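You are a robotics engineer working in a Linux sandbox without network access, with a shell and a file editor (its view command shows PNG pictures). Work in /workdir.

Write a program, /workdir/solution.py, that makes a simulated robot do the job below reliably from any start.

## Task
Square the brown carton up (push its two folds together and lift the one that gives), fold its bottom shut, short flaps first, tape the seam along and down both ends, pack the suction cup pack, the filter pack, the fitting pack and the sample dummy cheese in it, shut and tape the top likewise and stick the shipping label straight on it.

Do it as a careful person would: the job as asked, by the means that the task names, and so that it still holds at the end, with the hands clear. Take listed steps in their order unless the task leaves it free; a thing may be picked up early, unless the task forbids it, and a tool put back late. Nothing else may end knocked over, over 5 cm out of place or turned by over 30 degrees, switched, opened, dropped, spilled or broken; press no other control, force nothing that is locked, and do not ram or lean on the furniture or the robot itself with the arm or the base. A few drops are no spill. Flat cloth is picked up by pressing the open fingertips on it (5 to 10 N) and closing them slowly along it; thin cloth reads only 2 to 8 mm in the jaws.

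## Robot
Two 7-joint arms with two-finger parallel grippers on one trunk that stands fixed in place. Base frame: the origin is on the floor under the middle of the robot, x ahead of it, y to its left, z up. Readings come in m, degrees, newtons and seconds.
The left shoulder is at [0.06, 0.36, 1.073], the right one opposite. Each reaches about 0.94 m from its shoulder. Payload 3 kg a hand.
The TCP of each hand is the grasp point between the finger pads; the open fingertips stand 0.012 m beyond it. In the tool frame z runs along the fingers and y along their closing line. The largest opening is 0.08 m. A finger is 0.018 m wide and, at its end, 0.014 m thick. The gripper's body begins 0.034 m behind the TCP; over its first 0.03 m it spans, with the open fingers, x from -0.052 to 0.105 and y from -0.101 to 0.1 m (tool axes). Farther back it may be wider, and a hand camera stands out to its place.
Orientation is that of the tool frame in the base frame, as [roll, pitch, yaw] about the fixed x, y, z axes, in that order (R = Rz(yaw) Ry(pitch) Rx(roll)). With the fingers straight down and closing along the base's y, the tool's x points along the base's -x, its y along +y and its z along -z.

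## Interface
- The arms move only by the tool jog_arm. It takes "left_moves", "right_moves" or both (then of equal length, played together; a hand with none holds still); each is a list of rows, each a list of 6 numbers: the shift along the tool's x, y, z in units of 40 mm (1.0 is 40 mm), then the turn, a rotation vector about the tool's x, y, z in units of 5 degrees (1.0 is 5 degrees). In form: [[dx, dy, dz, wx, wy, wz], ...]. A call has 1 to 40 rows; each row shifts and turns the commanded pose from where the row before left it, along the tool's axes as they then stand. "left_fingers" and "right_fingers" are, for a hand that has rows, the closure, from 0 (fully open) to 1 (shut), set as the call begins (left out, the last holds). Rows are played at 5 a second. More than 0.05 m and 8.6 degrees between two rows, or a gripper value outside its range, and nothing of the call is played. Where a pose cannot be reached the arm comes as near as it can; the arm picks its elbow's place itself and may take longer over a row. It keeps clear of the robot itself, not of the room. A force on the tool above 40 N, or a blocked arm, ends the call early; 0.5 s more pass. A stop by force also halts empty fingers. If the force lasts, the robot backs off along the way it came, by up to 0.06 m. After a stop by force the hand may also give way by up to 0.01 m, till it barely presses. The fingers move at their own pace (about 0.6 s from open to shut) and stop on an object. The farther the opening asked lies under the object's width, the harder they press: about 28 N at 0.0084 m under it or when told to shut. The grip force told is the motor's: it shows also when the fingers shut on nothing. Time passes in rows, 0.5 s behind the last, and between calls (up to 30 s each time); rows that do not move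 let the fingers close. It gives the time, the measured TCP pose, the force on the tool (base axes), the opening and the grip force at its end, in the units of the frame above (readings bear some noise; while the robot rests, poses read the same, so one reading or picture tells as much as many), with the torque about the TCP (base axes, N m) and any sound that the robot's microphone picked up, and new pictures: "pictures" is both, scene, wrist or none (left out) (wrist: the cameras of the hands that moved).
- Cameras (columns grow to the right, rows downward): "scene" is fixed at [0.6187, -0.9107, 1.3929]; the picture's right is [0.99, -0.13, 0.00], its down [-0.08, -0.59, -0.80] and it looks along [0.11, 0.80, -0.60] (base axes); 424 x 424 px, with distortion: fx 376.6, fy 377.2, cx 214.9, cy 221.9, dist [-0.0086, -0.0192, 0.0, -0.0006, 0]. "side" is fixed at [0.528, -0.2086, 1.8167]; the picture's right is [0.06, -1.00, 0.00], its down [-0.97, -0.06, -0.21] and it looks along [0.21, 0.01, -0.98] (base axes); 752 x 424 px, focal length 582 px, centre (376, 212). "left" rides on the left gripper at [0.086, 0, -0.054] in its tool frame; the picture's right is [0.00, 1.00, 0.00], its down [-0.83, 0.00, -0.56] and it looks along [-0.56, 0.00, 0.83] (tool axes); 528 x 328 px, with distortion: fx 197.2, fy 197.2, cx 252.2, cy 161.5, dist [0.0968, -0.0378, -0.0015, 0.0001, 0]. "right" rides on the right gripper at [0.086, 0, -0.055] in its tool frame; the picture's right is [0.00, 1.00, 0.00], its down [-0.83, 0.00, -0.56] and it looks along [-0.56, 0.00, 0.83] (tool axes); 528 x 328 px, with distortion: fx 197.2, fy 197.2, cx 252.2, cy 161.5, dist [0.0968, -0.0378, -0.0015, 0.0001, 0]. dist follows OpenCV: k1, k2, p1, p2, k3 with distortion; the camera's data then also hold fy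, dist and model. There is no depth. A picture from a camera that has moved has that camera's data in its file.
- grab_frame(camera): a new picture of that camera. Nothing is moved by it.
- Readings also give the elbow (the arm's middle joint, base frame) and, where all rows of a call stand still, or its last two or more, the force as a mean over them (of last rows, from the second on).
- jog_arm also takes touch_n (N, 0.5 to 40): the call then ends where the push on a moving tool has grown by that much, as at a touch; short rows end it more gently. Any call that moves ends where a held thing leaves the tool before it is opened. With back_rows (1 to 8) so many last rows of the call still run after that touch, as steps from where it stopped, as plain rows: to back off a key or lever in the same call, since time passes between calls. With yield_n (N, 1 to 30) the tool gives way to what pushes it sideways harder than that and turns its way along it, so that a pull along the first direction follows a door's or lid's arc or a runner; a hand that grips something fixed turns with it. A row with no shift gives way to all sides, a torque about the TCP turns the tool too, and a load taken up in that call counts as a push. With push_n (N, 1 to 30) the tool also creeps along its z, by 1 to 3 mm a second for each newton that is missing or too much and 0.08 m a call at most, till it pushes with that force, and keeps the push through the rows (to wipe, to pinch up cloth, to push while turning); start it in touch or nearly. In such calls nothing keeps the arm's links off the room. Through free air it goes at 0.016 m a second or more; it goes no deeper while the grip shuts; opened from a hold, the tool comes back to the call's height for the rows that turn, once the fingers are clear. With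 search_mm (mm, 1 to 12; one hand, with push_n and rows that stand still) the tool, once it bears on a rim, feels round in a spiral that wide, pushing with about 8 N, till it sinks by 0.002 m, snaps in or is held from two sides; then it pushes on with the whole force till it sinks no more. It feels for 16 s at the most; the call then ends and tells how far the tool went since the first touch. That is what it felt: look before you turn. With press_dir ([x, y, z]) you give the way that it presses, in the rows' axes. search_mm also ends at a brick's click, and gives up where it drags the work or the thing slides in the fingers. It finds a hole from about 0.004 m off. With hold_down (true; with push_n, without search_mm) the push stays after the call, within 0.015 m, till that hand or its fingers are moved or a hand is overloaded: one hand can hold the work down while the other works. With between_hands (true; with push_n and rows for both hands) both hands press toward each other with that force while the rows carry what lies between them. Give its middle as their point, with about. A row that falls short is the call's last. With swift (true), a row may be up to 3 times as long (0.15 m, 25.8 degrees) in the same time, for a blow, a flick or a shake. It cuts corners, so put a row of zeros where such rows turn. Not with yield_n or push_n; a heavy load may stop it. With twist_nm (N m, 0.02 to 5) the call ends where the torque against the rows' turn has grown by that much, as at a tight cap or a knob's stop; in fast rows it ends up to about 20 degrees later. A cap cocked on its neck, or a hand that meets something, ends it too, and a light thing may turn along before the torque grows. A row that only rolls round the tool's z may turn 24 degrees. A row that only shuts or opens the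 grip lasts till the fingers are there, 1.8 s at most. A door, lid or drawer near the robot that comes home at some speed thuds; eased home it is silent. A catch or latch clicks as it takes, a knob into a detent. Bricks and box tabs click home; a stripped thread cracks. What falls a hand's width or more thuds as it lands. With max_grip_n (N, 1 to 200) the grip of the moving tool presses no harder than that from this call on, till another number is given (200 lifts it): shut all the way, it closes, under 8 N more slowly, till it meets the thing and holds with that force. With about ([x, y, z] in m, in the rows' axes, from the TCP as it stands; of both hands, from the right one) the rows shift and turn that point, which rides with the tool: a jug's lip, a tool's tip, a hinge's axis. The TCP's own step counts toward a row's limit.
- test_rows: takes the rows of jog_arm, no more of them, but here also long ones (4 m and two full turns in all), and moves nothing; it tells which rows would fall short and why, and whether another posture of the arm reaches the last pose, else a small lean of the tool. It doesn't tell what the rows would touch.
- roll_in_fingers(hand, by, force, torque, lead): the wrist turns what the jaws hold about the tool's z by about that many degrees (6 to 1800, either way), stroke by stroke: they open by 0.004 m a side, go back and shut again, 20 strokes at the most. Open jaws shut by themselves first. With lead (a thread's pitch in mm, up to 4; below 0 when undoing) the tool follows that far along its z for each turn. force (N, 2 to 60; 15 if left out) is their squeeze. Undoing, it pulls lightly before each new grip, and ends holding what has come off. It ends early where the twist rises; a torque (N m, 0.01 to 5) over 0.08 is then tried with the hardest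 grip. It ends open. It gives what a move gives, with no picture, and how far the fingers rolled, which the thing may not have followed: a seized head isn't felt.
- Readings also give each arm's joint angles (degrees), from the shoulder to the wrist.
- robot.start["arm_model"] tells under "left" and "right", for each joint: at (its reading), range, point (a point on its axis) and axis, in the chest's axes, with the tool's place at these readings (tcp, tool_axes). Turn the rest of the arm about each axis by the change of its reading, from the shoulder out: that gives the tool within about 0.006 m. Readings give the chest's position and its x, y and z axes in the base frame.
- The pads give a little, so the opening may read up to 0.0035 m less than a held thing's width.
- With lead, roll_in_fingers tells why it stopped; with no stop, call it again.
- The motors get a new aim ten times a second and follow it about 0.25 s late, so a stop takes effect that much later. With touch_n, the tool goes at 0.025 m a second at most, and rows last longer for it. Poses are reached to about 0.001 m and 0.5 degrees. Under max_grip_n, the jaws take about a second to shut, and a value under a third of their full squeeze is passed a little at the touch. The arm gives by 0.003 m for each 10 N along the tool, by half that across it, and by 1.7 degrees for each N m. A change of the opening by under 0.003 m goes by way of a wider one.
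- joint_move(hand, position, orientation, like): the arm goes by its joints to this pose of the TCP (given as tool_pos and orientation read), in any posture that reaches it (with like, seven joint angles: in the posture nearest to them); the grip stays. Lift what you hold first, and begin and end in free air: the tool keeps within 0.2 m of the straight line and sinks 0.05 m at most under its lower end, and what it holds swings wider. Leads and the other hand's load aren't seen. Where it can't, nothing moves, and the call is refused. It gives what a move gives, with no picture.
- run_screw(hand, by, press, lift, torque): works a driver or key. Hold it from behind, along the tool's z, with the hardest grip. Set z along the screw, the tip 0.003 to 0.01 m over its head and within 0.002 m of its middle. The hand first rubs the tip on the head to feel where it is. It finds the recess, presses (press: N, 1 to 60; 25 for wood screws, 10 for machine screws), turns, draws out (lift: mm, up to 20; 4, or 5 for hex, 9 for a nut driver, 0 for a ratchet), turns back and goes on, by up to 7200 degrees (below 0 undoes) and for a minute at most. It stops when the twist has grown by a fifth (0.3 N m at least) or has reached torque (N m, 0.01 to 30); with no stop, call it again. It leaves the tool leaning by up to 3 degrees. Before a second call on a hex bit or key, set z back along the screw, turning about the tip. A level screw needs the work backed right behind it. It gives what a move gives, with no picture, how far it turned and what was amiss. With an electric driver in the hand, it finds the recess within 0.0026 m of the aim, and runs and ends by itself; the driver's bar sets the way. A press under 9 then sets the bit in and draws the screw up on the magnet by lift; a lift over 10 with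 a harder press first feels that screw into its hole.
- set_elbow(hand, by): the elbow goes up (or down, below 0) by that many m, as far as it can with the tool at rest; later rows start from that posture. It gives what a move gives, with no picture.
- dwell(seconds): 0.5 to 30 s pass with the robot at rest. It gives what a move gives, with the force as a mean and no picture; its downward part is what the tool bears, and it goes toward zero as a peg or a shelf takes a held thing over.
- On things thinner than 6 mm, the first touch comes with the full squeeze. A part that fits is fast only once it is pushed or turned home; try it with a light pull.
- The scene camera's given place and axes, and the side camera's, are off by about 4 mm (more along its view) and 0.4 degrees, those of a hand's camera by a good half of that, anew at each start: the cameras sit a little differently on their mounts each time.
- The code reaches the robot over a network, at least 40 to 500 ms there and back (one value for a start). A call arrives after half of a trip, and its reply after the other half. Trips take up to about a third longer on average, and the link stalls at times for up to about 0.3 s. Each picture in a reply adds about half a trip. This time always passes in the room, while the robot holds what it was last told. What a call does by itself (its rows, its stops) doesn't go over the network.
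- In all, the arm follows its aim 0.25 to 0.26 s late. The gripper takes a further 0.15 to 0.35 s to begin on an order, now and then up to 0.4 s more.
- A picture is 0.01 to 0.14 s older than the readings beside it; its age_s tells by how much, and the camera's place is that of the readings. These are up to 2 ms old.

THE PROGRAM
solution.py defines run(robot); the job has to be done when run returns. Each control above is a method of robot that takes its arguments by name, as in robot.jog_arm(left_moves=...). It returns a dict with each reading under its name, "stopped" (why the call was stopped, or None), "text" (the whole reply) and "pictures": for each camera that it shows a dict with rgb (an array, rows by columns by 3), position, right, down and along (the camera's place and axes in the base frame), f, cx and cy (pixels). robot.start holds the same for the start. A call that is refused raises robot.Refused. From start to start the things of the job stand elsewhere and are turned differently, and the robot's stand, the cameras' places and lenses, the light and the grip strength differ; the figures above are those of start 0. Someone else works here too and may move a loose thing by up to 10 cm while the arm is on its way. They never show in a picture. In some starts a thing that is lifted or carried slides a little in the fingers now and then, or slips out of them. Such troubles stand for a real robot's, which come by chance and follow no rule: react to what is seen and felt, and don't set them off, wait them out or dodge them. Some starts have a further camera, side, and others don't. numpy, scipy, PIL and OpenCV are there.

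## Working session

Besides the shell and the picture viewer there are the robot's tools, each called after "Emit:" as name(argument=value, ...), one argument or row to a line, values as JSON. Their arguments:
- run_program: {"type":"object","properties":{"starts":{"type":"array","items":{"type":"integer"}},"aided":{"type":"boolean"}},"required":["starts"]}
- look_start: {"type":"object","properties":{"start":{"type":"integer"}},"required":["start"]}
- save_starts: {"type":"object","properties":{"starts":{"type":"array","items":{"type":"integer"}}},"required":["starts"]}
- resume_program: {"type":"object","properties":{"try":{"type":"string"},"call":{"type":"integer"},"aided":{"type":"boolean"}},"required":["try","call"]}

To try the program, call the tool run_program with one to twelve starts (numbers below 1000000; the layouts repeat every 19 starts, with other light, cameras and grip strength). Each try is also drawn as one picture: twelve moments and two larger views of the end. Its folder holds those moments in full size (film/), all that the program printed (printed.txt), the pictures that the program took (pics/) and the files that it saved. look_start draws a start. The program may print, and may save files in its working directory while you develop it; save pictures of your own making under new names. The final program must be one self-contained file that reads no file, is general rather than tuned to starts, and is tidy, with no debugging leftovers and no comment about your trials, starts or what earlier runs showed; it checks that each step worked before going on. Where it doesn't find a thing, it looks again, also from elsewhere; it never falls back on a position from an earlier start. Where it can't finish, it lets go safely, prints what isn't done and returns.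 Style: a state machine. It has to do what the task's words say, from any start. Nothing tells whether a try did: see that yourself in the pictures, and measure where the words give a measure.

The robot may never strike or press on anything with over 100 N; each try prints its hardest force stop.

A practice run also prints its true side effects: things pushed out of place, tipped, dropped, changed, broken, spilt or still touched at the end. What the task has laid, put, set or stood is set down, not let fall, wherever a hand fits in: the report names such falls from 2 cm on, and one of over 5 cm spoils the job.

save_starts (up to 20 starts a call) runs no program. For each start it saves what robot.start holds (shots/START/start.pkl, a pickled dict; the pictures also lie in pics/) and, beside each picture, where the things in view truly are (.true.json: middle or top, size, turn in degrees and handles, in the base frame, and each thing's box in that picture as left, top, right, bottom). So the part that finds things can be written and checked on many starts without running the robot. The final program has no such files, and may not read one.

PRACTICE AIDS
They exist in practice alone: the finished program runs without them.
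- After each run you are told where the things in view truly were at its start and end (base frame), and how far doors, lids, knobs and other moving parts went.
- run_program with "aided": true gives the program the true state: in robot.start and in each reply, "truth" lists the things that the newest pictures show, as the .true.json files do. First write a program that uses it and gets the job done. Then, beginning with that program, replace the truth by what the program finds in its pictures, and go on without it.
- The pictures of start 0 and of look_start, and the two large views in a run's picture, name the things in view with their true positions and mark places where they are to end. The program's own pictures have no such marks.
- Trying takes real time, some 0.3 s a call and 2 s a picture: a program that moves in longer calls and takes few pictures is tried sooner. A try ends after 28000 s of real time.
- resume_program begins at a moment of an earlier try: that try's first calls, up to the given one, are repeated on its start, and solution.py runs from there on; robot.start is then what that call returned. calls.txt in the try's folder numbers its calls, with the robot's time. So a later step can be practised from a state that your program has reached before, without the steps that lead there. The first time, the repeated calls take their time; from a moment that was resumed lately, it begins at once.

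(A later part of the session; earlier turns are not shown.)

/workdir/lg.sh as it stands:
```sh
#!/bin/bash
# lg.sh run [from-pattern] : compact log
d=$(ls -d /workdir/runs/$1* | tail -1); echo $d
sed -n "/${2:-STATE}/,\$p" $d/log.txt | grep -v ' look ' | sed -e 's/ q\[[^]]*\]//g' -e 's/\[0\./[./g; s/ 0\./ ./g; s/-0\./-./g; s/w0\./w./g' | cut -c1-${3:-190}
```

```bash
cd /workdir && cat src/p6_job.py | sed -n 760,1072p
```

```text
        return self.tape_near_half

    def tape_near_half(self):
        self.roll([(0.015, 18), (-0.015, 27), (-0.045, 37), (-0.07, 45), (-0.09, 52), (-0.103, 55)])
        return self.cut_tape

    def cut_tape(self):
        """Takes the tape round the near edge and down the near end, and tips the gun till its blade cuts."""
        arms, box, roller = self.arms, self.box, self.roller
        arc = [roller(-0.109 - 0.017 * sin(k), self.roller_height - 0.01 + 0.017 * cos(k), 55) for k in (20, 55, 90)]
        if arms.go("right", arc + [roller(-0.127, -0.011, 55)], touch_n=12, step=0.005):
            self.roller_height += 0.004
            raise Setback("the tape gun has caught on the carton's edge")
        self.roller_touch(-0.1, -0.011, 55, 2)
        pivot = self.roll_on_end(-1, -self.TAPE_LEG[self.upright], 2.5, 6)
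        for turn in (6, 6, 4, 3, 3, 3):
            if self.tape_runs():
                tipped = arms.aim["right"].turned(rot(box.across, turn), pivot)
                arms.press("right", self.ROLLER_PUSH, toward=box.along, to=[tipped] * 3, step=0.006, turn=2)
        arms.go("right", arms.aim["right"].shifted(-0.04 * box.along), step=0.01)
        arms.true_up("right")
        if self.tape_runs():
            arms.go("right", [roller(-0.145, 0.03, 50), roller(-0.112, 0.025, 55)], step=0.012)
            raise Setback("the tape was not heard to snap")
        self.flaps = "taped"
        arms.true_up("left")
        lifted = arms.aim["left"].shifted(0.06 * Z + 0.03 * box.across)
        arms.move(left=[lifted, lifted.shifted(0.06 * Z + 0.12 * box.across)],
                  right=[roller(-0.155, 0.0, 36), roller(-0.14, 0.06, 26)], step=0.025, turn=6)
        return self.return_gun

    def return_gun(self):
        """Lays the tape gun down where it was found, and looks whether it lies there."""
        arms, home = self.arms, self.gun_home
        arms.true_up("right")
        if self.holds("right"):
            rest, here, way = self.load.pose, arms.aim["right"], []
            if here.p[1] > self.box.p[1] - 0.12:
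                low, high = self.gun_beside(0.0)
                here, way = low, [arms.within_reach("right", here.at_height(max(here.p[2], high.p[2]))), high, low]
            arms.go("right", way + self.swing_gun(here, rest.up(0.09)), step=0.03, turn=7)
            arms.go("right", rest.up(-0.006), touch_n=10, step=0.005)
            if arms.pose("right").p[2] - rest.p[2] > 0.02:
                raise Setback("the tape gun doesn't come down on the table")
            arms.grip("right", 0.3)
            arms.go("right", arms.aim["right"].up(0.1), step=0.025)
        self.load, self.site.gun = None, home
        gun = self.see_gun()
        if gun is None:
            return self.fetch_gun
        self.site.gun = gun
        astray = norm(gun.at(0.1) - home.at(0.1)) > 0.035 or abs(gun.yaw - home.yaw) > 20
        if not astray:
            self.done("put the tape gun back")
        if self.flaps == "shut" or self.flaps == "taped" and astray and self.tries["take_gun"] < 8:
            return self.take_gun
        return self.check_tape if self.flaps == "taped" else self.see_again

    def fetch_gun(self):
        """Looks for a tape gun that has fallen, and takes one step toward having it lie ready."""
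        if self.tries["fetch_gun"] > 12:
            raise Setback("the tape gun doesn't come to lie ready")
        if self.flaps == "shut":
            self.open_and_rise("left")
            self.flaps = "ajar"
        self.see_box()
        gun, face = self.see_fallen_gun()
        self.site.gun, site = gun, copy(self.site)
        if face > 0 and self.lies_ready(gun, spare=0.012):
            return self.take_gun if self.flaps == "taped" else self.fold_right_flap
        site.gun = None
        solids = site.loose() + [block(self.box, (-0.11, 0.11), (-0.08, 0.08), self.box.p[2] + 0.03)]
        goal = self.on_table(max(0.72, site.edge + 0.16), self.box.p[1] - 0.36)
        turn = norm(gun.at(0.09) - goal) < 0.17 and site.gun_turn(gun, face, goal, solids)
        if turn:
            self.turn_gun(gun, *turn)
        else:
            aside = max((gun.across, -gun.across), key=lambda way: site.gap(gun.at(0.13, 0, 0.02) + 0.1 * way, solids))
            self.slide_gun(*site.gun_slide(gun, face, goal, solids), aside)
        return self.fetch_gun

    def slide_gun(self, grip, way, aside):
        """Presses on the gun's head and draws it along the way or, if it stands on edge, tips it over to this side."""
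        arms = self.arms
        self.travel(right=way[-1].up(0.1), rf=grip.closure)
        arms.go("right", [arms.within_reach("right", pose.up(0.09)) for pose in way[::-1]], step=0.02)
        if not arms.go("right", grip.pose.up(-0.025), touch_n=3, step=0.005):
            raise Setback("the tape gun's head is not to be felt")
        touch = arms.aim["right"]
        if touch.p[2] - grip.pose.p[2] > 0.022:
            arms.press("right", 5, to=arms.within_reach("right", touch.shifted(0.06 * aside)), step=0.005)
        else:
            arms.press("right", 10)
            arms.press("right", 10, to=[pose.at_height(arms.aim["right"].p[2]) for pose in way[1:]], step=0.012)
        arms.go("right", arms.within_reach("right", arms.aim["right"].up(0.09)), step=0.02)

    def turn_gun(self, gun, grip, goal, end):
        """Lets the gun hang from a light pinch, turns it and lays it down over its head, with its hub up."""
        arms = self.arms
        self.travel(right=arms.within_reach("right", grip.pose.up(0.09)), rf=grip.closure)
        self.reach_in(right=grip.pose)
        self.load = grip._replace(pose=None)
        arms.go("right", [grip.pose] * 7, 1, max_grip_n=14)
        way = [Pose(gun.at(0.08, 0, 0.33), frame(-Z, grip.pose.R[:, 0])), Pose(goal.at(0.11, 0, 0.33), end.R)]
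        arms.go("right", [arms.within_reach("right", pose) for pose in way], step=0.02, turn=6)
        if not arms.go("right", arms.aim["right"].up(-0.08), touch_n=2, step=0.004):
            raise Setback("the tape gun doesn't hang from the fingers")
        arc = [arms.aim["right"].shifted(-0.28 * (sin(k) * goal.along + (1 - cos(k)) * Z)) for k in (10, 20, 30)]
        arms.press("right", 2, to=arc, step=0.008)
        arms.go("right", [arc[-1].shifted(-0.06 * (goal.along + Z)), end.up(0.03)], step=0.012)
        arms.go("right", end.up(-0.004), touch_n=6, step=0.004)
        arms.grip("right", grip.closure, max_grip_n=200)
        self.load = None
        arms.go("right", arms.aim["right"].up(0.1), step=0.025)

    def check_tape(self):
        """Looks at the seam from above and at both ends."""
        arms = self.arms
        contrasts = list(tape_contrast(self.see_box(), self.box, [(a, 0.002) for a in np.linspace(-0.095, 0.095, 11)]))
        for end in (-1, 1):
            view = pointing(self.box.at(0.095 * end, 0, 0.04), -end * self.box.along, 90)
            arms.go("right", [arms.within_reach("right", view.up(0.04)), view])
            contrasts += list(tape_contrast(self.look("right"), self.box, [(0.108 * end, -h) for h in (0.009, 0.028)]))
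            arms.go("right", arms.within_reach("right", view.up(0.06)))
        if min(contrasts) < 0.2:
            self.flaps = "ajar"
            raise Setback("tape is missing from the seam or from an end")
        self.done("shut and tape its top" if self.upright else "shut and tape its bottom")
        return self.take_label if self.upright else self.turn_over

    def turn_over(self):
        """Lifts the carton between both hands, turns it end over end and sets it on its taped bottom."""
        arms, box = self.arms, self.box

        def both(half, dip, roll=0.0, lift=0.0, homeward=0.0):
            place = Place(box.p + homeward * at_height(self.spot.p - box.p, 0), (1 - homeward) * box.yaw)
            return [on_wall(place, hand, half, dip, roll).up(lift) for hand in HANDS]

        left, right = both(0.097, 40)
        self.travel(left=left, right=right, lf=0, rf=0)
        if not arms.move(*both(0.07, 40), touch_n=5, step=0.004):
            raise Setback("the carton is not between the hands")
        spans = [SIDE[hand] * (arms.pose(hand).p - pose.p) @ box.across for hand, pose in zip(HANDS, both(0, 40))]
        half = np.mean(spans) - 0.0025
        if abs(half - 0.0765) > 0.005:
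            raise Setback("the hands are not on the carton's walls")
        drop = self.RIM[False] - self.RIM[True] - 0.004
        way = [both(half, 40)] * 2 + [both(half, 40 - 40 * f, 0, 0.1 * f) for f in np.linspace(0.1, 1, 10)]
        way += [both(half, 0, roll, 0.1, roll / 180) for roll in range(15, 181, 15)]
        way += [both(half, -32 * f, 180, 0.1 - (0.085 + drop) * f, 1) for f in np.linspace(0.1, 1, 10)]
        arms.move(*zip(*way), step=0.02, turn=6)
        if (arms.force("left") - arms.force("right")) @ box.across < 2.5:
            raise Setback("the carton has slipped from between the hands")
        arms.move(*both(half, -32, 180, -drop - 0.012, 1), touch_n=2, step=0.003)
        self.flaps, self.skew, self.upright = "up", 0.0, True
        arms.move(*([arms.aim[hand].shifted(SIDE[hand] * d * Y) for d in (0.02, 0.04)] for hand in HANDS))
        self.cruise = self.table + 0.24
        self.box = Place(self.spot.at(0, 0, self.RIM[True]), 0.0)
        self.stand_by(*HANDS)
        return self.see_again

    # ------------------------------------------------------------ packing

    def berth(self, item):
        """Where an item is to stand in the carton: on the floor, else on the pile that it fills best or the lowest."""
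        floor, options = self.table + self.FLOOR, []
        for end in (1, -1):
            place = Place(self.box.at(end * 0.037), self.box.yaw + 90 * (1 - end))
            rim = footprint(place, *item.spans) + item.aside * place.along
            under = [solid for solid in self.packed if solid.place.outside(rim, solid.half).min() < -0.002]
            base, cost = max(under, key=lambda solid: solid.top, default=None), 0
            if base:
                spare = self.box.p[2] - 0.0155 - base.top - item.size[2]
                cost = (spare if spare > 0 else 1 - spare) + 0.5 * (base.place.outside(place.p, base.half) > 0)
            options.append((cost, Place(at_height(place.p, base.top if base else floor), place.yaw)))
        return min(options, key=lambda option: option[0])[1]

    def pack(self):
        """Brings the next item within the right hand's reach or, once it is, sets it into the carton."""
        arms, site, box = self.arms, self.site, self.box
        if not site.items:
            return self.fold_short_flaps
        if self.tries["pack"] > 30:
            raise Setback("packing makes no headway")
        item, solids = next(iter(site.items)), site.open_box(box)
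        grip = site.packing_grip(item, box)
        if grip is None:
            move = site.carry(item, box, solids, solids, True) or site.slide(item, solids, solids)
            if move is None:
                site.items[item] = self.see_item(item)
                raise Setback(f"no hand can get at the {item.name}")
            self.shift_item(item, *move, solids)
            return self.pack
        grip = self.hover(item, grip)
        if grip is None:
            return self.pack
        self.pick(grip)
        berth = self.berth(item)
        pose = pointing(berth.at(0, 0, item.size[2] - item.depth), berth.along, 90)
        self.travel(right=pose.at_height(box.p[2] + 0.125))
        self.check_grip()
        arms.go("right", pose.at_height(box.p[2] + 0.085))
        stacked = berth.p[2] > self.table + 0.02
        arms.go("right", pose.up(-0.003), touch_n=16 if stacked else 24, step=0.005)
        if arms.pose("right").p[2] - pose.p[2] > (0.012 if stacked else 0.032):
            raise Setback(f"the {item.name} doesn't go down into the carton")
        arms.grip("right", 1 - (grip.width + 0.012) / OPENING)
        self.load = None
        arms.go("right", pose.at_height(box.p[2] + 0.1), step=0.025)
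        return self.check_packed

    def check_packed(self):
        """Looks whether the item whose turn it is lies in the carton, and notes the room that it takes there."""
        item = next(iter(self.site.items))
        berth = self.berth(item)
        shot = self.see_box(berth.along)
        floor = at_height(self.box.p, self.table + self.FLOOR)
        place = item.find([shot], at_height(floor, berth.p[2]), (0.085, 0.06)) or item.find([shot], floor, (0.085, 0.06))
        if place or item.glimpsed(shot, level_grid(floor + 0.04 * Z, (0.095, 0.065), 0.003)):
            place = place or berth
            self.packed.append(Solid(place, item.half, place.p[2] + item.size[2]))
            del self.site.items[item]
            self.done("pack the " + item.name)
        return self.pack

    # ------------------------------------------------------------ the label

    def take_label(self):
        arms, site = self.arms, self.site
        hand, moved = site.label_plan(self.box, 0.018 if self.tries["take_label"] == 1 else 0.004)
        if norm(moved.p - self.box.p) > 0.01:
            self.push_aside(moved)
            return self.take_label
        old = site.label
        self.stand_by(OTHER[hand], beside=old.p[1])
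        site.label = self.see_label([self.look_from(hand, old.p[0] - 0.06, old.p[1], self.table + 0.22)])
        if norm(site.label.p - old.p) > 0.02 and self.tries["take_label"] < 8:
            return self.take_label
        grip, way = site.label_grip(hand), site.label.along
        self.travel(**{hand: grip.shifted(-0.035 * way), hand[0] + "f": 0.5})
        self.reach_in(**{hand: grip}, force=4)
        # The jaws tilt the stiff label, so they rise before they shut, lest they lever it against the feeder.
        arms.grip(hand, 0.875)
        arms.go(hand, grip.shifted(0.014 * Z + 0.003 * way), step=0.005)
        arms.grip(hand, 1)
        arms.go(hand, grip.shifted(0.07 * Z - 0.04 * way), step=0.006)
        self.labeller = hand
        return self.lay_label

    def push_aside(self, goal):
        self.stand_by("left", beside=goal.p[1])
        self.travel(right=on_wall(self.box, "right", 0.095, 45), rf=0)
        self.arms.go("right", on_wall(goal, "right", 0.075, 45), step=0.008)
        self.arms.go("right", on_wall(goal, "right", 0.1, 45))
        self.box = goal
        self.see_box()

    def lay_label(self):
        """One hand lays the label's free end on the carton, and the other one's camera sees that it is straight."""
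        arms, box, hand = self.arms, self.box, self.labeller
        presser, goal = OTHER[hand], box.at(0.031, LABEL_ASIDE)
        view = on_label(box, presser, 0.07, 0.065)
        lay = Pose(box.at(-0.052, LABEL_ASIDE, 0.036), frame(box.along - Z, SIDE[hand] * box.across))
        self.stand_by(presser, beside=box.p[1])
        self.travel(**{hand: lay.up(0.03)})
        arms.go(hand, lay, step=0.008)
        self.travel(**{presser: arms.within_reach(presser, view), presser[0] + "f": 0})
        for _ in range(3):
            end = LABEL_END.find([self.look(presser)], goal, (0.04, 0.04))
            if end is None:
                shot = self.look_from(presser, *self.site.label.at(-0.08)[:2], self.table + 0.24)
                if LABEL.find([shot], self.site.label.p, (0.03, 0.03)):
                    raise Setback("the label has stayed on its feeder")
                self.travel(**{presser: arms.within_reach(presser, view)})
            if end is None or abs(end.yaw - box.yaw) < 3.5 and norm(end.p - goal) < 0.007:
                break
            better = lay.turned(rot(Z, box.yaw - end.yaw), end.p).shifted(goal - end.p)
            arms.go(hand, [lay.up(0.025), better.up(0.025), better], step=0.008, turn=4)
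            lay = better
        return self.press_label

    def press_label(self):
        """The free hand presses the label's end on, the other one lets go, and the rest is pressed on."""
        arms, box, hand = self.arms, self.box, self.labeller
        presser, lay = OTHER[hand], arms.aim[hand]
        dab = partial(on_label, box, presser)
        arms.go(presser, dab(0.042, 0.025), 0.6 if hand == "left" else 0.95, step=0.015)
        if not arms.go(presser, dab(0.042, -0.01), touch_n=6, step=0.004):
            raise Setback("the carton's top is not to be felt")
        arms.press(presser, 8, rows=5, hold_down=True)
        arms.grip(hand, 0.85)
        arms.go(hand, lay.shifted(-0.04 * box.along), step=0.005)
        arms.go(hand, lay.shifted(-0.05 * box.along + 0.03 * Z + 0.25 * SIDE[hand] * box.across))
        self.stand_by(hand, beside=box.p[1])
        arms.true_up(presser)
        for a in (0.042, 0, -0.04):
            arms.go(presser, [arms.aim[presser].at_height(box.p[2] + 0.04), dab(a, 0.014)], step=0.015)
            arms.go(presser, dab(a, -0.01), touch_n=8, step=0.003)
        arms.go(presser, arms.aim[presser].up(0.03), step=0.01)
        return self.check_label

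    def check_label(self):
        shot = self.see_box()
        self.stand_by(*HANDS, beside=self.box.p[1])
        label = STUCK_LABEL.find([shot], self.box.p, (0.08, 0.06))
        if not label or abs(label.yaw - self.box.yaw) > 6:
            raise Setback("the label is not to be seen straight on the carton")
        self.done("stick the label on")
        return None


def run(robot):
    Job(robot).run()
```

```bash
cd /workdir && cat src/p1_arms.py
```

```text
"""Squares up a flat carton, shuts and tapes its bottom, packs it, shuts and tapes its top and labels it.

The job is a state machine (class Job). Lengths are in metres, angles in degrees, forces in newtons,
and all places are in the base frame.
"""
import re
from collections import Counter
from copy import copy
from functools import partial
from itertools import product
from typing import NamedTuple

import cv2
import numpy as np
from scipy.optimize import least_squares
from scipy.spatial.transform import Rotation

X, Y, Z = np.eye(3)
HANDS = ("left", "right")
SIDE = {"left": 1, "right": -1}
OTHER = {"left": "right", "right": "left"}
OPENING = 0.08
TIP = 0.012
LIFT = 0.06
LABEL_ASIDE = -0.03


class Setback(Exception):
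    """A step did not work out."""


# ---------------------------------------------------------------- geometry

def sin(angle):
    return np.sin(np.radians(angle))


def cos(angle):
    return np.cos(np.radians(angle))


def norm(v):
    return float(np.linalg.norm(v))


def unit(v):
    return np.asarray(v, float) / norm(v)


def rot(axis, angle):
    return Rotation.from_rotvec(unit(axis) * np.radians(angle)).as_matrix()


def heading(angle):
    return np.array([cos(angle), sin(angle), 0.0])


def azimuth(v):
    return np.degrees(np.arctan2(v[..., 1], v[..., 0]))


def wrap(angle, period=360.0):
    return (angle + period / 2) % period - period / 2


def at_height(p, z):
    return np.array([p[0], p[1], z], float)


def frame(z, x_hint):
    """Tool axes with the fingers along z and the camera's side (x) as near to x_hint as can be."""
    z = unit(z)
    x = unit(x_hint - z * (x_hint @ z))
    return np.column_stack([x, np.cross(z, x), z])


class Pose(NamedTuple):
    """A TCP's place and its tool axes (as columns), or a stack of them."""
    p: np.ndarray
    R: np.ndarray

    def shifted(self, d):
        return Pose(self.p + d, self.R)

    def up(self, h):
        return self.shifted(h * Z)

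    def at_height(self, z):
        return Pose(at_height(self.p, z), self.R)

    def turned(self, R, about):
        return Pose(about + R @ (self.p - about), R @ self.R)

    @property
    def tip(self):
        return self.p + TIP * self.R[:, 2]


def stack(poses):
    return Pose(np.array([pose.p for pose in poses]), np.array([pose.R for pose in poses]))


def pointing(tip, way, dip):
    """Fingertips at tip, pointing along the level direction way and dipped, the camera behind or below."""
    z = way * cos(dip) - Z * sin(dip)
    return Pose(tip - TIP * z, frame(z, -way * sin(dip) - Z * cos(dip)))


# ---------------------------------------------------------------- arms

class Arms:
    """Moves the two arms along lists of poses and keeps their newest readings."""

    STRETCH, WRIST_OFFSET, HAND_LENGTH = 0.712, 0.088, 0.21
    ROLL_RANGE = (-209.0, 119.0)

    def __init__(self, robot):
        self.robot = robot
        self.reply = robot.start
        self.heard = []
        chest = np.array(robot.start["chest position"])
        self.shoulder = {h: chest + np.array([0.06, 0.36 * SIDE[h], 0.0]) for h in HANDS}
        self.aim = {h: self.pose(h) for h in HANDS}

    def pose(self, hand):
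        R = Rotation.from_euler("xyz", self.reply[hand + "_orientation"], degrees=True).as_matrix()
        return Pose(np.array(self.reply[hand + "_tool_pos"], float), R)

    def force(self, hand):
        return np.array(self.reply[hand + "_contact_force"], float)

    def width(self, hand):
        return self.reply[hand + "_grip_width"]

    def joints(self, hand):
        return np.array(self.reply[hand + "_joint angles"], float)

    def slack(self, hand, pose):
        """How much farther the arm could stretch in this pose."""
        z = pose.R[..., 2]
        d = pose.p - self.HAND_LENGTH * z - self.shoulder[hand]
        along = np.sum(d * z, axis=-1)
        return self.STRETCH - np.hypot(np.sqrt(np.sum(d * d, axis=-1) - along ** 2) - self.WRIST_OFFSET, along)

    def within_reach(self, hand, pose):
        """The pose, drawn in toward the shoulder if the arm would fall short of it."""
        while self.slack(hand, pose) < 0.006:
            pose = pose.shifted(0.003 * unit(self.shoulder[hand] + 0.2 * pose.R[:, 2] - pose.p))
        return pose

    def _roll(self, hand, pose):
        """About the angle that the arm's last joint takes."""
        x, z = pose.R[..., 0], pose.R[..., 2]
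        spin = azimuth(x + z * x[..., 2:] / (1 - z[..., 2:]))
        middle = np.mean(self.ROLL_RANGE)
        return middle + wrap(SIDE[hand] * (spin - 180 - azimuth(pose.p - self.shoulder[hand])) - middle)

    def roll_margin(self, hand, pose):
        roll = self._roll(hand, pose)
        return np.minimum(roll - self.ROLL_RANGE[0], self.ROLL_RANGE[1] - roll)

    @staticmethod
    def _lean(pose):
        """The rotation vector that takes fingers from straight down to this pose's direction."""
        axis = np.cross(-Z, pose.R[:, 2])
        return unit(axis) * np.arctan2(norm(axis), -pose.R[2, 2]) if norm(axis) > 1e-9 else np.zeros(3)

    def between(self, hand, a, b, f):
        """A pose part of the way from a to b, turning the way round that the wrist allows."""
        p = a.p + (b.p - a.p) * f
        turn = Rotation.from_matrix(a.R.T @ b.R)
        if turn.magnitude() < 0.6:
            return Pose(p, a.R @ Rotation.from_rotvec(turn.as_rotvec() * f).as_matrix())
        roll = (1 - f) * self._roll(hand, a) + f * self._roll(hand, b)
        spin = SIDE[hand] * roll + 180 + azimuth(p - self.shoulder[hand])
        lean = Rotation.from_rotvec((1 - f) * self._lean(a) + f * self._lean(b)).as_matrix()
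        return Pose(p, lean @ frame(-Z, heading(spin)))

    def _rows_needed(self, hand, a, b, step, turn):
        axes = [self.between(hand, a, b, f).R for f in np.linspace(0, 1, 9)]
        angle = 8 * max(np.degrees(Rotation.from_matrix(r.T @ s).magnitude()) for r, s in zip(axes, axes[1:]))
        return max(1, int(np.ceil(max(norm(b.p - a.p) / step, angle / turn) - 0.02)))

    @staticmethod
    def _rows(start, poses):
        rows = []
        for a, b in zip([start] + poses, poses):
            turn = np.degrees(Rotation.from_matrix(a.R.T @ b.R).as_rotvec())
            rows.append([float(v) for v in (*(a.R.T @ (b.p - a.p) / 0.04), *(turn / 5))])
        return rows

    def _take(self, reply):
        self.reply = reply
        for line in reply["text"].splitlines():
            if line.startswith("heard:"):
                self.heard += [sound.strip() for sound in line[6:].split(",")]

    def move(self, left=None, right=None, step=0.035, turn=7.5, lf=None, rf=None, spare=3, **options):
        """Moves through the given poses, both hands in step. True if a touch that was asked for ended it."""
        ways = {h: [w] if isinstance(w, Pose) else list(w) for h, w in zip(HANDS, (left, right)) if w is not None}
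        paths = {h: [self.aim[h]] for h in ways}
        for i in range(max(len(w) for w in ways.values())):
            legs = {h: (paths[h][-1], w[min(i, len(w) - 1)]) for h, w in ways.items()}
            count = max(self._rows_needed(h, *leg, step, turn) for h, leg in legs.items())
            for h, leg in legs.items():
                paths[h] += [self.between(h, *leg, j / count) for j in range(1, count + 1)]
        for hand, closure in zip(HANDS, (lf, rf)):
            if closure is not None:
                options[hand + "_fingers"] = float(closure)
        for first in range(1, len(next(iter(paths.values()))), 40):
            part = {h: path[first:first + 40] for h, path in paths.items()}
            rows = {h + "_moves": self._rows(self.aim[h], poses) for h, poses in part.items()}
            self._take(self.robot.jog_arm(**rows, **options))
            stopped, short = self.reply["stopped"], "out of reach" in self.reply["text"]
            for h, poses in part.items():
                adrift = stopped or short or "push_n" in options or norm(self.force(h)) < 2
                self.aim[h] = self.pose(h) if adrift else poses[-1]
            if stopped and "touch_n" in options and "as was asked" in stopped:
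                return True
            if stopped:
                raise Setback(stopped)
            if short:
                rest = {h: path[first + self._nearly_reached(spare):] for h, path in paths.items()}
                return all(rest.values()) and self.move(**rest, step=step, turn=turn, spare=spare - 1, **options)
        return False

    def _nearly_reached(self, spare):
        """The number of the row that fell short, if it did so by so little that the move can go on."""
        misses = re.findall(r"row (\d+):.*?short by ([\d.]+) m and ([\d.]+) deg", self.reply["text"])
        if not spare or not misses or any(float(shift) > 0.008 or float(turn) > 4 for _, shift, turn in misses):
            raise Setback("a pose was out of reach")
        return max(int(row) for row, _, _ in misses)

    def go(self, hand, way, closure=None, **options):
        return self.move(**{hand: way, hand[0] + "f": closure}, **options)

    def true_up(self, *hands):
        """Lets the next move start from the measured pose, which takes out what the arm was off by."""
        for hand in hands:
            self.aim[hand] = self.pose(hand)

    def grip(self, hand, closure, **options):
        self.go(hand, [self.aim[hand]] * 4, closure, **options)
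        return self.width(hand)

    def press(self, hand, force, rows=8, toward=-Z, to=None, **options):
        """Presses with this force, standing still or moving on to the given poses."""
        way = [float(v) for v in self.aim[hand].R.T @ toward]
        self.go(hand, to or [self.aim[hand]] * rows, push_n=force, press_dir=way, **options)

    def wound(self, hand):
        q = self.joints(hand)
        return q[1] < 0 or abs(q[0]) > 55 or abs(q[2]) > 40 or abs(q[4]) > 100

    def swing_to(self, hand, pose):
        """Goes to a pose by the joints, into the posture with the elbow up and nothing wound."""
        first = -SIDE[hand] * azimuth(pose.p - self.shoulder[hand])
        like = [float(first), 25.0, 0.0, 95.0, 0.0, 55.0, float(self._roll(hand, pose))]
        orientation = Rotation.from_matrix(pose.R).as_euler("xyz", degrees=True)
        self._take(self.robot.joint_move(hand=hand, position=[float(v) for v in pose.p],
                                         orientation=[float(v) for v in orientation], like=like))
        self.aim[hand] = self.pose(hand)
        if self.reply["stopped"]:
            raise Setback(self.reply["stopped"])

    def wait(self, seconds):
        self._take(self.robot.dwell(seconds=seconds))
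```

```bash
cd /workdir && grep -n "def \|^class " src/p5_plan.py src/p3_find.py src/p2_shot.py src/p4_box.py && sed -n '/def gun_turn/,/def label_grip/p' src/p5_plan.py && sed -n '/^def find_gun/,/^def find_roller/p' src/p3_find.py; cat /tmp/gd.py; for s in runs/062_start*; do echo $s; grep -n "STATE\|PRINT\|BUG" $s/log.txt | head; done
```

```text
src/p5_plan.py:4:class Solid(NamedTuple):
src/p5_plan.py:10:    def gap(self, points):
src/p5_plan.py:15:def block(place, a, b, top):
src/p5_plan.py:20:def footprint(place, a, b, pitch=0.01):
src/p5_plan.py:26:def hand_points(pose, opening):
src/p5_plan.py:36:class Grip(NamedTuple):
src/p5_plan.py:43:    def opening(self):
src/p5_plan.py:47:    def closure(self):
src/p5_plan.py:50:    def moved(self, old, new):
src/p5_plan.py:55:class Site:
src/p5_plan.py:61:    def __init__(self, arms, table, shots, items, carton, gun, label):
src/p5_plan.py:80:    def _distance(self, mask):
src/p5_plan.py:83:    def _lookup(self, image, points):
src/p5_plan.py:87:    def fixed(self):
src/p5_plan.py:94:    def loose(self, but=None):
src/p5_plan.py:97:    def supposing(self, items):
src/p5_plan.py:103:    def shut_in(self, item, box):
src/p5_plan.py:108:    def open_box(self, box):
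src/p5_plan.py:113:    def sheet(self):
src/p5_plan.py:116:    def gap(self, points, solids):
src/p5_plan.py:122:    def crowding(self, points, margin):
src/p5_plan.py:125:    def room(self, hand, poses, opening, solids):
src/p5_plan.py:135:    def work_spot(self):
src/p5_plan.py:137:        def cost(box):
src/p5_plan.py:147:    def squaring_spot(self):
src/p5_plan.py:149:        def cost(sheet):
src/p5_plan.py:162:    def slide_route(self, goal):
src/p5_plan.py:164:        def route(aside, turned):
src/p5_plan.py:169:        def cost(places):
src/p5_plan.py:177:    def work_zone(self, box, sheet):
src/p5_plan.py:185:    def _ranked(self, options, solids):
src/p5_plan.py:196:    def pinches(self, item, solids):
src/p5_plan.py:212:    def presses(self, top, solids, hands=HANDS):
src/p5_plan.py:222:    def _packing_poses(self, item, spots, yaws):
src/p5_plan.py:231:    def packing_grip(self, item, box):
src/p5_plan.py:239:    def _free_places(self, item, keep_off, turns):
src/p5_plan.py:252:    def carry(self, item, box, keep_off, solids, to_pack):
src/p5_plan.py:276:    def low_way(self, item, grip, goal, solids):
src/p5_plan.py:286:    def slide(self, item, keep_off, solids, anyhow=True):
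src/p5_plan.py:308:    def gun_slide(self, gun, face, goal, solids):
src/p5_plan.py:310:        def handy(spot):
src/p5_plan.py:323:    def gun_turn(self, gun, face, goal, solids, spare=0.0):
src/p5_plan.py:325:        def pinch(place, tilt, camera):
src/p5_plan.py:338:    def label_grip(self, hand):
src/p5_plan.py:343:    def label_plan(self, box, spare):
src/p3_find.py:4:class Place(NamedTuple):
src/p3_find.py:11:    def along(self):
src/p3_find.py:15:    def across(self):
src/p3_find.py:18:    def at(self, a, b=0.0, h=0.0):
src/p3_find.py:21:    def outside(self, points, half):
src/p3_find.py:28:class Stencil:
src/p3_find.py:31:    def __init__(self, reach, pitch, yaw):
src/p3_find.py:35:    def box(self, half_a, half_b, a=0.0, b=0.0):
src/p3_find.py:40:    def disc(self, radius):
src/p3_find.py:44:class Pattern(NamedTuple):
src/p3_find.py:52:    def _best(self, shot, centre, half, pitch, yaws):
src/p3_find.py:68:    def find(self, shots, centre, half, yaws=None):
src/p3_find.py:78:class Item:
src/p3_find.py:81:    def __init__(self, name, size, depth, aside, draw):
src/p3_find.py:87:    def half(self):
src/p3_find.py:91:    def spans(self):
src/p3_find.py:95:    def round(self):
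src/p3_find.py:99:    def on_end(self):
src/p3_find.py:102:    def find(self, shots, centre, half):
src/p3_find.py:111:class Cheese(Item):
src/p3_find.py:114:    def __init__(self, name):
src/p3_find.py:117:    def find_tumbled(self, shots, centre, half):
src/p3_find.py:121:    def glimpsed(self, shot, points):
src/p3_find.py:125:class Pack(Item):
src/p3_find.py:128:    def __init__(self, name, size, tint, depth):
src/p3_find.py:132:    def outlines(self, shot):
src/p3_find.py:141:    def find_tumbled(self, shots, centre, half):
src/p3_find.py:147:        def misfit(guess, size, shot, reaches):
src/p3_find.py:161:    def glimpsed(self, shot, points):
src/p3_find.py:166:def draw_pack(size, tint, s):
src/p3_find.py:174:def draw_bare_cheese(s):
src/p3_find.py:179:def draw_cheese(s):
src/p3_find.py:185:def draw_flat_carton(s):
src/p3_find.py:193:def draw_label(s):
src/p3_find.py:199:def draw_label_on_feeder(s):
src/p3_find.py:203:def draw_label_end(s):
src/p3_find.py:209:def draw_hub(s):
src/p3_find.py:214:def draw_head(s):
src/p3_find.py:218:def draw_handle(s):
src/p3_find.py:236:def find_gun(shots, centre, half):
src/p3_find.py:246:def find_fallen_gun(shots, centre, half):
src/p3_find.py:258:def find_roller(shot, expected, across):
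src/p2_shot.py:4:def level_grid(centre, half, pitch):
src/p2_shot.py:10:class Shot:
src/p2_shot.py:25:    def __init__(self, picture, tool, mount=(0.0, 0.0, 0.0)):
src/p2_shot.py:38:    def _lens(self, local):
src/p2_shot.py:47:    def pixels(self, points):
src/p2_shot.py:50:    def _beside_fingers(self):
src/p2_shot.py:62:    def hide(self, corners):
src/p2_shot.py:67:    def _pad(self, side, mount):
src/p2_shot.py:70:    def find_mount(self, other):
src/p2_shot.py:72:        def slopes(image):
src/p2_shot.py:95:    def sample(self, image, points):
src/p2_shot.py:100:    def wood(self, table):
src/p2_shot.py:107:    def balance(self, wood):
src/p2_shot.py:111:    def map(self, name):
src/p4_box.py:5:class Edge(NamedTuple):
src/p4_box.py:11:    def points(self, yaw, skew):
src/p4_box.py:16:    def contrast(self, shot, grid, yaw, skew):
src/p4_box.py:34:def find_box(shot, box, skew, flaps, reach):
src/p4_box.py:58:def tape_contrast(shot, box, stations):
    def gun_turn(self, gun, face, goal, solids, spare=0.0):
        """A pinch at the end of a fallen gun's handle, the gun's place at goal with its hub up, and the hand there."""
        def pinch(place, tilt, camera):
            axes = frame(place.along * sin(tilt) - Z * cos(tilt), camera * place.along)
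            return Pose(place.at(-0.041, 0, 0.024), axes)

        head = block(gun, (0.05, 0.25), (-0.085, 0.085), self.table + 0.06)
        for yaw, camera, tilt in product((0, -25), (-face, face), (12, 26, 0, -15)):
            place = Place(goal - 0.09 * heading(yaw), yaw)
            start, end = pinch(gun, tilt, camera), pinch(place, 15, camera * face)
            room = self.room("right", stack([start]), 0.05, solids + [head]), self.room("right", stack([end]), 0.05, solids)
            if np.min(room) > spare and self.arms.slack("right", start) > spare:
                return Grip("right", start, 0.024), place, end
        return None

    def label_grip(self, hand):
def find_gun(shots, centre, half):
    """The tape gun: the middle of its handle and the heading from there to its head."""
    hub = HUB.find(shots, centre, half)
    handle = hub and HANDLE.find(shots, hub.p - 0.11 * X, (0.06, 0.11))
    if not handle or abs(norm(hub.p - handle.p) - 0.13) > 0.025:
        return None
    gun = Place(hub.p, azimuth(hub.p - handle.p) - 12)
    return Place(gun.at(-0.128, -0.027), gun.yaw, hub.score)


def find_fallen_gun(shots, centre, half):
    """The middle of the gun's handle, heading for its head, and 1 if its hub is up or else -1; or None."""
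    handle = HANDLE._replace(height=0.036).find(shots, centre, half, (0, 354, 6))
    heads = [HEAD.find(shots, handle.at(a), (0.035, 0.035)) for a in (0.135, -0.135)] if handle else []
    head = max(filter(None, heads), key=lambda place: place.score, default=None)
    if head is None:
        return None
    gun = Place(handle.p, handle.yaw + 180 * ((head.p - handle.p) @ handle.along < 0))
    hub = HUB.find(shots, gun.at(0.13, 0.027), (0.035, 0.035))
    return (Place(gun.at((hub.p - gun.p) @ gun.along - 0.128), gun.yaw), 1) if hub else (gun, -1)


def find_roller(shot, expected, across):

# ---- gun drop injection (practice only)
import os
_K=int(os.getcwd().split('start')[-1]); _rng=np.random.default_rng(_K)
_WHEN=[('aim_gun',0,.55),('aim_gun',0,.7),('aim_gun',0,.85),('aim_gun',0,1),('tape_far_half',-1,.7),('aim_gun',0,.45),
       ('return_gun',0,.2),('return_gun',0,.45),('tape_near_half',0,1),('aim_gun',0,.63),('aim_gun',0,.35),('tape_far_half',-1,1)][(_K+3)%12]
_done=[False]; _get=Spy.__getattr__
def _inject(s,name):
    f=_get(s,name)
    if name!='jog_arm': return f
    def call(**k):
        who=[x for x in traceback.extract_stack()[:-1] if x.name not in ('move','go','grip','press')][-1]
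        hit=getattr(s,'state',None)==_WHEN[0] and 'right_moves' in k and not _done[0]
        if hit and _WHEN[1]==-1: hit=who.name=='tape_far_half' and len(k['right_moves'])>6
        if not hit: return f(**k)
        _done[0]=True; rows=k['right_moves']; n=max(1,round(len(rows)*_WHEN[2])); log('DROP',_WHEN,n,len(rows))
        f(right_moves=rows[:n]); z=[[0]*6]
        f(right_moves=z*5,right_fingers=.62); f(right_moves=z*3,right_fingers=.4); o=dict(f(right_moves=z*5,right_fingers=1))
        o['stopped']='the held thing left the tool (injected)'; return o
    return call
Spy.__getattr__=_inject
runs/062_start108
1:STATE survey call 0 t=0 05:59:52
20:STATE clear_room call 10 t=17 06:00:19
34:PRINT Not done: square the carton up; shut and tape its bottom; pack the suction cup pack; pack the filter pack; pack the fitting pack; pack the sample dummy cheese; shut and tape its top; stick the label on
runs/062_start109
1:STATE survey call 0 t=0 05:59:54
21:STATE clear_room call 10 t=18 06:00:26
35:PRINT Not done: square the carton up; shut and tape its bottom; pack the suction cup pack; pack the filter pack; pack the fitting pack; pack the sample dummy cheese; shut and tape its top; stick the label on
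runs/062_start110
1:STATE survey call 0 t=0 05:59:54
24:STATE clear_room call 13 t=29 06:00:35
37:PRINT Not done: square the carton up; shut and tape its bottom; pack the suction cup pack; pack the filter pack; pack the fitting pack; pack the sample dummy cheese; shut and tape its top; stick the label on
runs/062_start111
1:STATE survey call 0 t=0 05:59:54
21:STATE clear_room call 10 t=21 06:00:29
35:PRINT Not done: square the carton up; shut and tape its bottom; pack the suction cup pack; pack the filter pack; pack the fitting pack; pack the sample dummy cheese; shut and tape its top; stick the label on
```

```bash
cd /workdir && cp -r src src_bak_0610 && cat l.sh; grep -n "STATE aim_gun" runs/058_start114/log.txt; awk '/STATE aim_gun/{c++} c>=1' runs/058_start114/log.txt | grep -v "^ *find" | cut -c1-230 | awk '/STATE aim_gun/{c++} c>=2' | head -40; echo; for s in 108 110; do tail -8 runs/062_start$s/log.txt | cut -c1-200; done
```

```text
#!/bin/bash
./lg.sh $1 "${2:-STATE}" ${3:-150} | sed -e 's/truth \[[^]]*\]//' | grep -v '^PRINT Not done'; grep -o ">>.*out of reach.*" $(ls -d runs/$1* | tail -1)/log.txt | cut -c1-300
133:STATE aim_gun call 100 t=299 05:19:02
148:STATE aim_gun call 109 t=321 05:19:34
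STATE aim_gun call 109 t=321 05:19:34
# 110 aim_gun:1772 t=328 R[0.814 -0.204 1.154] F[-0.7 0.1 -2.8] w0.0218 g23 q[-24 41 40 68 26 66 80]
# 111 look left ['g', 'aim_gun']
    roller 0.0025 tilt 41.0 None
# 112 aim_gun:1778 t=331 R[0.813 -0.205 1.154] F[-0.2 0.3 -3.8] w0.0218 g23 q[-24 40 40 68 25 66 81]
# 113 look left ['g', 'aim_gun']
    roller -0.0005 tilt 41.68535621427132 None
# 114 aim_gun:1783 t=334 R[0.839 -0.205 1.075] F[-0.1 -0.6 -3.8] w0.0218 g22 q[-17 53 36 54 21 72 86]
# 115 roller_touch:1763 t=335 R[0.838 -0.205 1.076] F[0.0 0.9 0.0] w0.0229 g0 q[-17 52 36 56 22 72 85] >>heard: thud STOP touch
    rollerplace 0.1323 -0.0466
STATE tape_far_half call 115 t=335 05:20:03
    rollerplace 0.1205 -0.0466
# 116 roll_on_end:1802 t=336 R[0.833 -0.205 1.075] F[0.0 0.4 0.7] w0.0000 g12 q[-18 51 36 58 22 71 85]
# 117 roll_on_end:1802 t=338 R[0.831 -0.205 1.076] F[-1.0 0.6 0.1] w0.0000 g12 q[-18 51 36 59 22 71 85]
# 118 roll_on_end:1802 t=340 R[0.827 -0.205 1.076] F[-0.4 -0.1 -0.5] w0.0000 g12 q[-19 50 36 61 23 70 84]
# 119 roll_on_end:1802 t=341 R[0.824 -0.205 1.076] F[-0.9 -0.1 0.7] w0.0000 g12 q[-20 49 36 63 23 70 84]
# 120 roll_on_end:1802 t=344 R[0.820 -0.204 1.086] F[-0.1 0.0 1.3] w0.0000 g12 q[-20 47 37 64 24 70 84]
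# 121 roll_on_end:1802 t=346 R[0.817 -0.206 1.096] F[0.4 -0.7 -0.4] w0.0000 g12 q[-20 46 37 64 24 70 85]
# 122 roll_on_end:1802 t=348 R[0.813 -0.206 1.105] F[-0.2 -0.2 0.3] w0.0000 g12 q[-21 44 37 66 25 70 84]
# 123 roll_on_end:1802 t=350 R[0.810 -0.206 1.116] F[0.6 -1.2 0.1] w0.0000 g12 q[-22 44 37 66 25 71 85]
# 124 tape_far_half:1822 t=352 R[0.822 -0.203 1.116] F[-0.6 -0.1 0.2] w0.0000 g12 q[-21 43 38 67 25 65 79]
# 125 tape_far_half:1825 t=355 R[0.789 -0.204 1.144] F[0.3 -0.6 -0.2] w0.0000 g13 q[-26 35 40 77 30 64 77]
# 126 roller_touch:1763 t=357 R[0.788 -0.204 1.125] F[-0.2 0.5 -0.6] w0.0000 g12 q[-26 35 40 80 30 61 76]
PRINT tape_far_half: the tape gun's roller has missed the carton
# 127 open_and_rise:1239 t=359 L[0.606 -0.214 0.928] F[-0.6 -2.3 15.7] w0.0743 g0 q[59 45 -12 80 -23 39 68]
# 128 open_and_rise:1241 t=361 L[0.588 -0.213 0.968] F[-0.1 0.6 -1.1] w0.0765 g0 q[60 40 -12 83 -24 42 68]
# 129 travel:1257 t=364 L[0.662 0.182 1.083] F[0.2 0.0 -0.3] w0.0764 g0 q[23 24 -10 82 7 89 12]
STATE return_gun call 129 t=364 05:20:39
# 130 travel:1257 t=369 R[0.685 -0.556 0.992] F[-0.6 0.3 0.4] w0.0798 g0 q[-38 35 29 82 -19 82 -6]
# 131 look right ['see_gun', 'look_from']
# 132 travel:1257 t=371 R[0.662 -0.601 1.081] F[-0.5 -0.2 -0.2] w0.0798 g0 q[-42 31 30 76 -18 92 -12]
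# 133 look right ['see_gun', 'look_from']
# 134 travel:1257 t=374 R[0.723 -0.519 1.082] F[0.0 -0.2 -0.7] w0.0798 g0 q[-30 40 29 60 -20 99 -5]
# 135 look right ['see_gun', 'look_from']
# 136 travel:1257 t=376 R[0.670 -0.712 1.077] F[0.1 0.2 -0.6] w0.0798 g0 q[-41 45 26 51 -23 101 -22]
# 137 look right ['see_gun', 'look_from']
STATE fetch_gun call 137 t=376 05:20:56
# 138 travel:1257 t=380 R[0.708 -0.210 1.093] F[0.1 0.8 0.1] w0.0798 g0 q[-12 37 38 67 -16 97 22]
# 139 look right ['see_box', 'look_from']
    box [ 0.6994 -0.2056  0.9119] yaw 1.8 skew 2.6 score 0.46 ajar 0.018

# 16 _probe:2330 t=34 L[0.849 0.188 0.825] F[-4.2 -1.1 0.1] w0.0105 g1 q[28 58 -23 78 -74 12 20]
# 17 _probe:2331 t=35 L[0.852 0.190 0.837] F[0.3 0.1 0.3] w0.0099 g0 q[27 57 -22 79 -73 12 17]
# 18 _probe:2332 t=37 L[0.853 0.190 0.838] F[1.9 0.1 2.5] w0.0004 g44 q[27 57 -23 79 -74 12 18]
# 19 _probe:2333 t=40 L[0.812 0.177 0.893] F[0.0 0.9 -0.1] w0.0004 g44 q[33 45 -25 92 -77 13 20]
# 20 look scene ['run', 'g']
LABEL [-0.0009 -0.0055  0.0561] 45 -73.0 17.333333333333332
PRINT Not done: square the carton up; shut and tape its bottom; pack the suction cup pack; pack the filter pack; pack the fitting pack; pack the sample dummy cheese; shut and tape its top; stick the l
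END t=40 calls 20
# 18 _probe:2330 t=43 L[0.851 0.065 0.823] F[-0.3 -0.5 0.6] w0.0099 g0 q[30 67 -21 72 -35 -12 -37]
# 19 _probe:2331 t=45 L[0.853 0.067 0.839] F[0.2 -0.3 0.2] w0.0099 g0 q[28 65 -18 73 -37 -11 -38]
# 20 _probe:2332 t=47 L[0.854 0.067 0.839] F[0.2 -0.9 0.0] w0.0000 g37 q[28 65 -18 73 -37 -11 -38]
# 21 _probe:2333 t=50 L[0.812 0.077 0.892] F[0.9 1.0 -0.2] w0.0000 g38 q[36 53 -26 90 -36 -15 -35]
# 22 look scene ['run', 'g']
LABEL [ 0.0014 -0.0041  0.0566] 45 -104.0 -14.666666666666668
PRINT Not done: square the carton up; shut and tape its bottom; pack the suction cup pack; pack the filter pack; pack the fitting pack; pack the sample dummy cheese; shut and tape its top; stick the l
END t=50 calls 22
```

```bash
cd /workdir && rm -f v/a.png && R=058 python3 - < /tmp/fin.py 2>&1 | tail -15; cat /tmp/fin.py
```

```text
(624, 1488, 3)
exec(open('/workdir/vt.py').read())
R=os.environ['R']; ims=[]
for d in sorted(glob.glob(f'/workdir/runs/{R}_start*'),key=lambda s:int(s.split('start')[1])):
    fs=sorted(glob.glob(d+'/shot_*.pkl')); meta=[(f,pickle.load(open(f,'rb'))) for f in fs]
    row=[]
    for st in ('check_tape','check_tape_top'):
        sh=[f for f,p in meta if p.get('extra',{}).get('state')==st][-3:]
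        if len(sh)<3: row+= [np.zeros((100,300,3))]; continue
        part=[]
        S=load(sh[1]); box=Place(*S.extra['box'])
        S0=load(sh[0]); top=S0.sample(S0.colour,np.array([[box.at(a,b,.002) for a in np.arange(-.11,.11,.0015)] for b in np.arange(.075,-.075,-.0015)]))
        ends=[]
        for f,end in zip(sh[1:],(-1,1)):
            S=load(f); ends.append(S.sample(S.colour,np.array([[box.at(end*.108,b,-h) for h in np.arange(0,.1,.0015)[::end]] for b in np.arange(.075,-.075,-.0015)])))
        row.append(np.hstack([ends[0],top,ends[1],np.zeros((len(top),6,3))]))
    sh=[f for f,p in meta if p.get('extra',{}).get('state')=='check_label_top']
    if sh:
        S=load(sh[-1]); box=Place(*S.extra['box']); row.append(S.sample(S.colour,np.array([[box.at(a,b,.002) for a in np.arange(-.12,.12,.0015)] for b in np.arange(.075,-.075,-.0015)])))
    h=max(r.shape[0] for r in row); im=np.ascontiguousarray(np.hstack([np.pad(r,((0,h-r.shape[0]),(0,0),(0,0))) for r in row]).clip(0,255).astype(np.uint8))
    cv2.putText(im,d.split('start')[1],(2,14),0,.5,(255,255,255),1); ims.append(np.pad(im,((0,4),(0,10),(0,0))))
save(ims,2)
```

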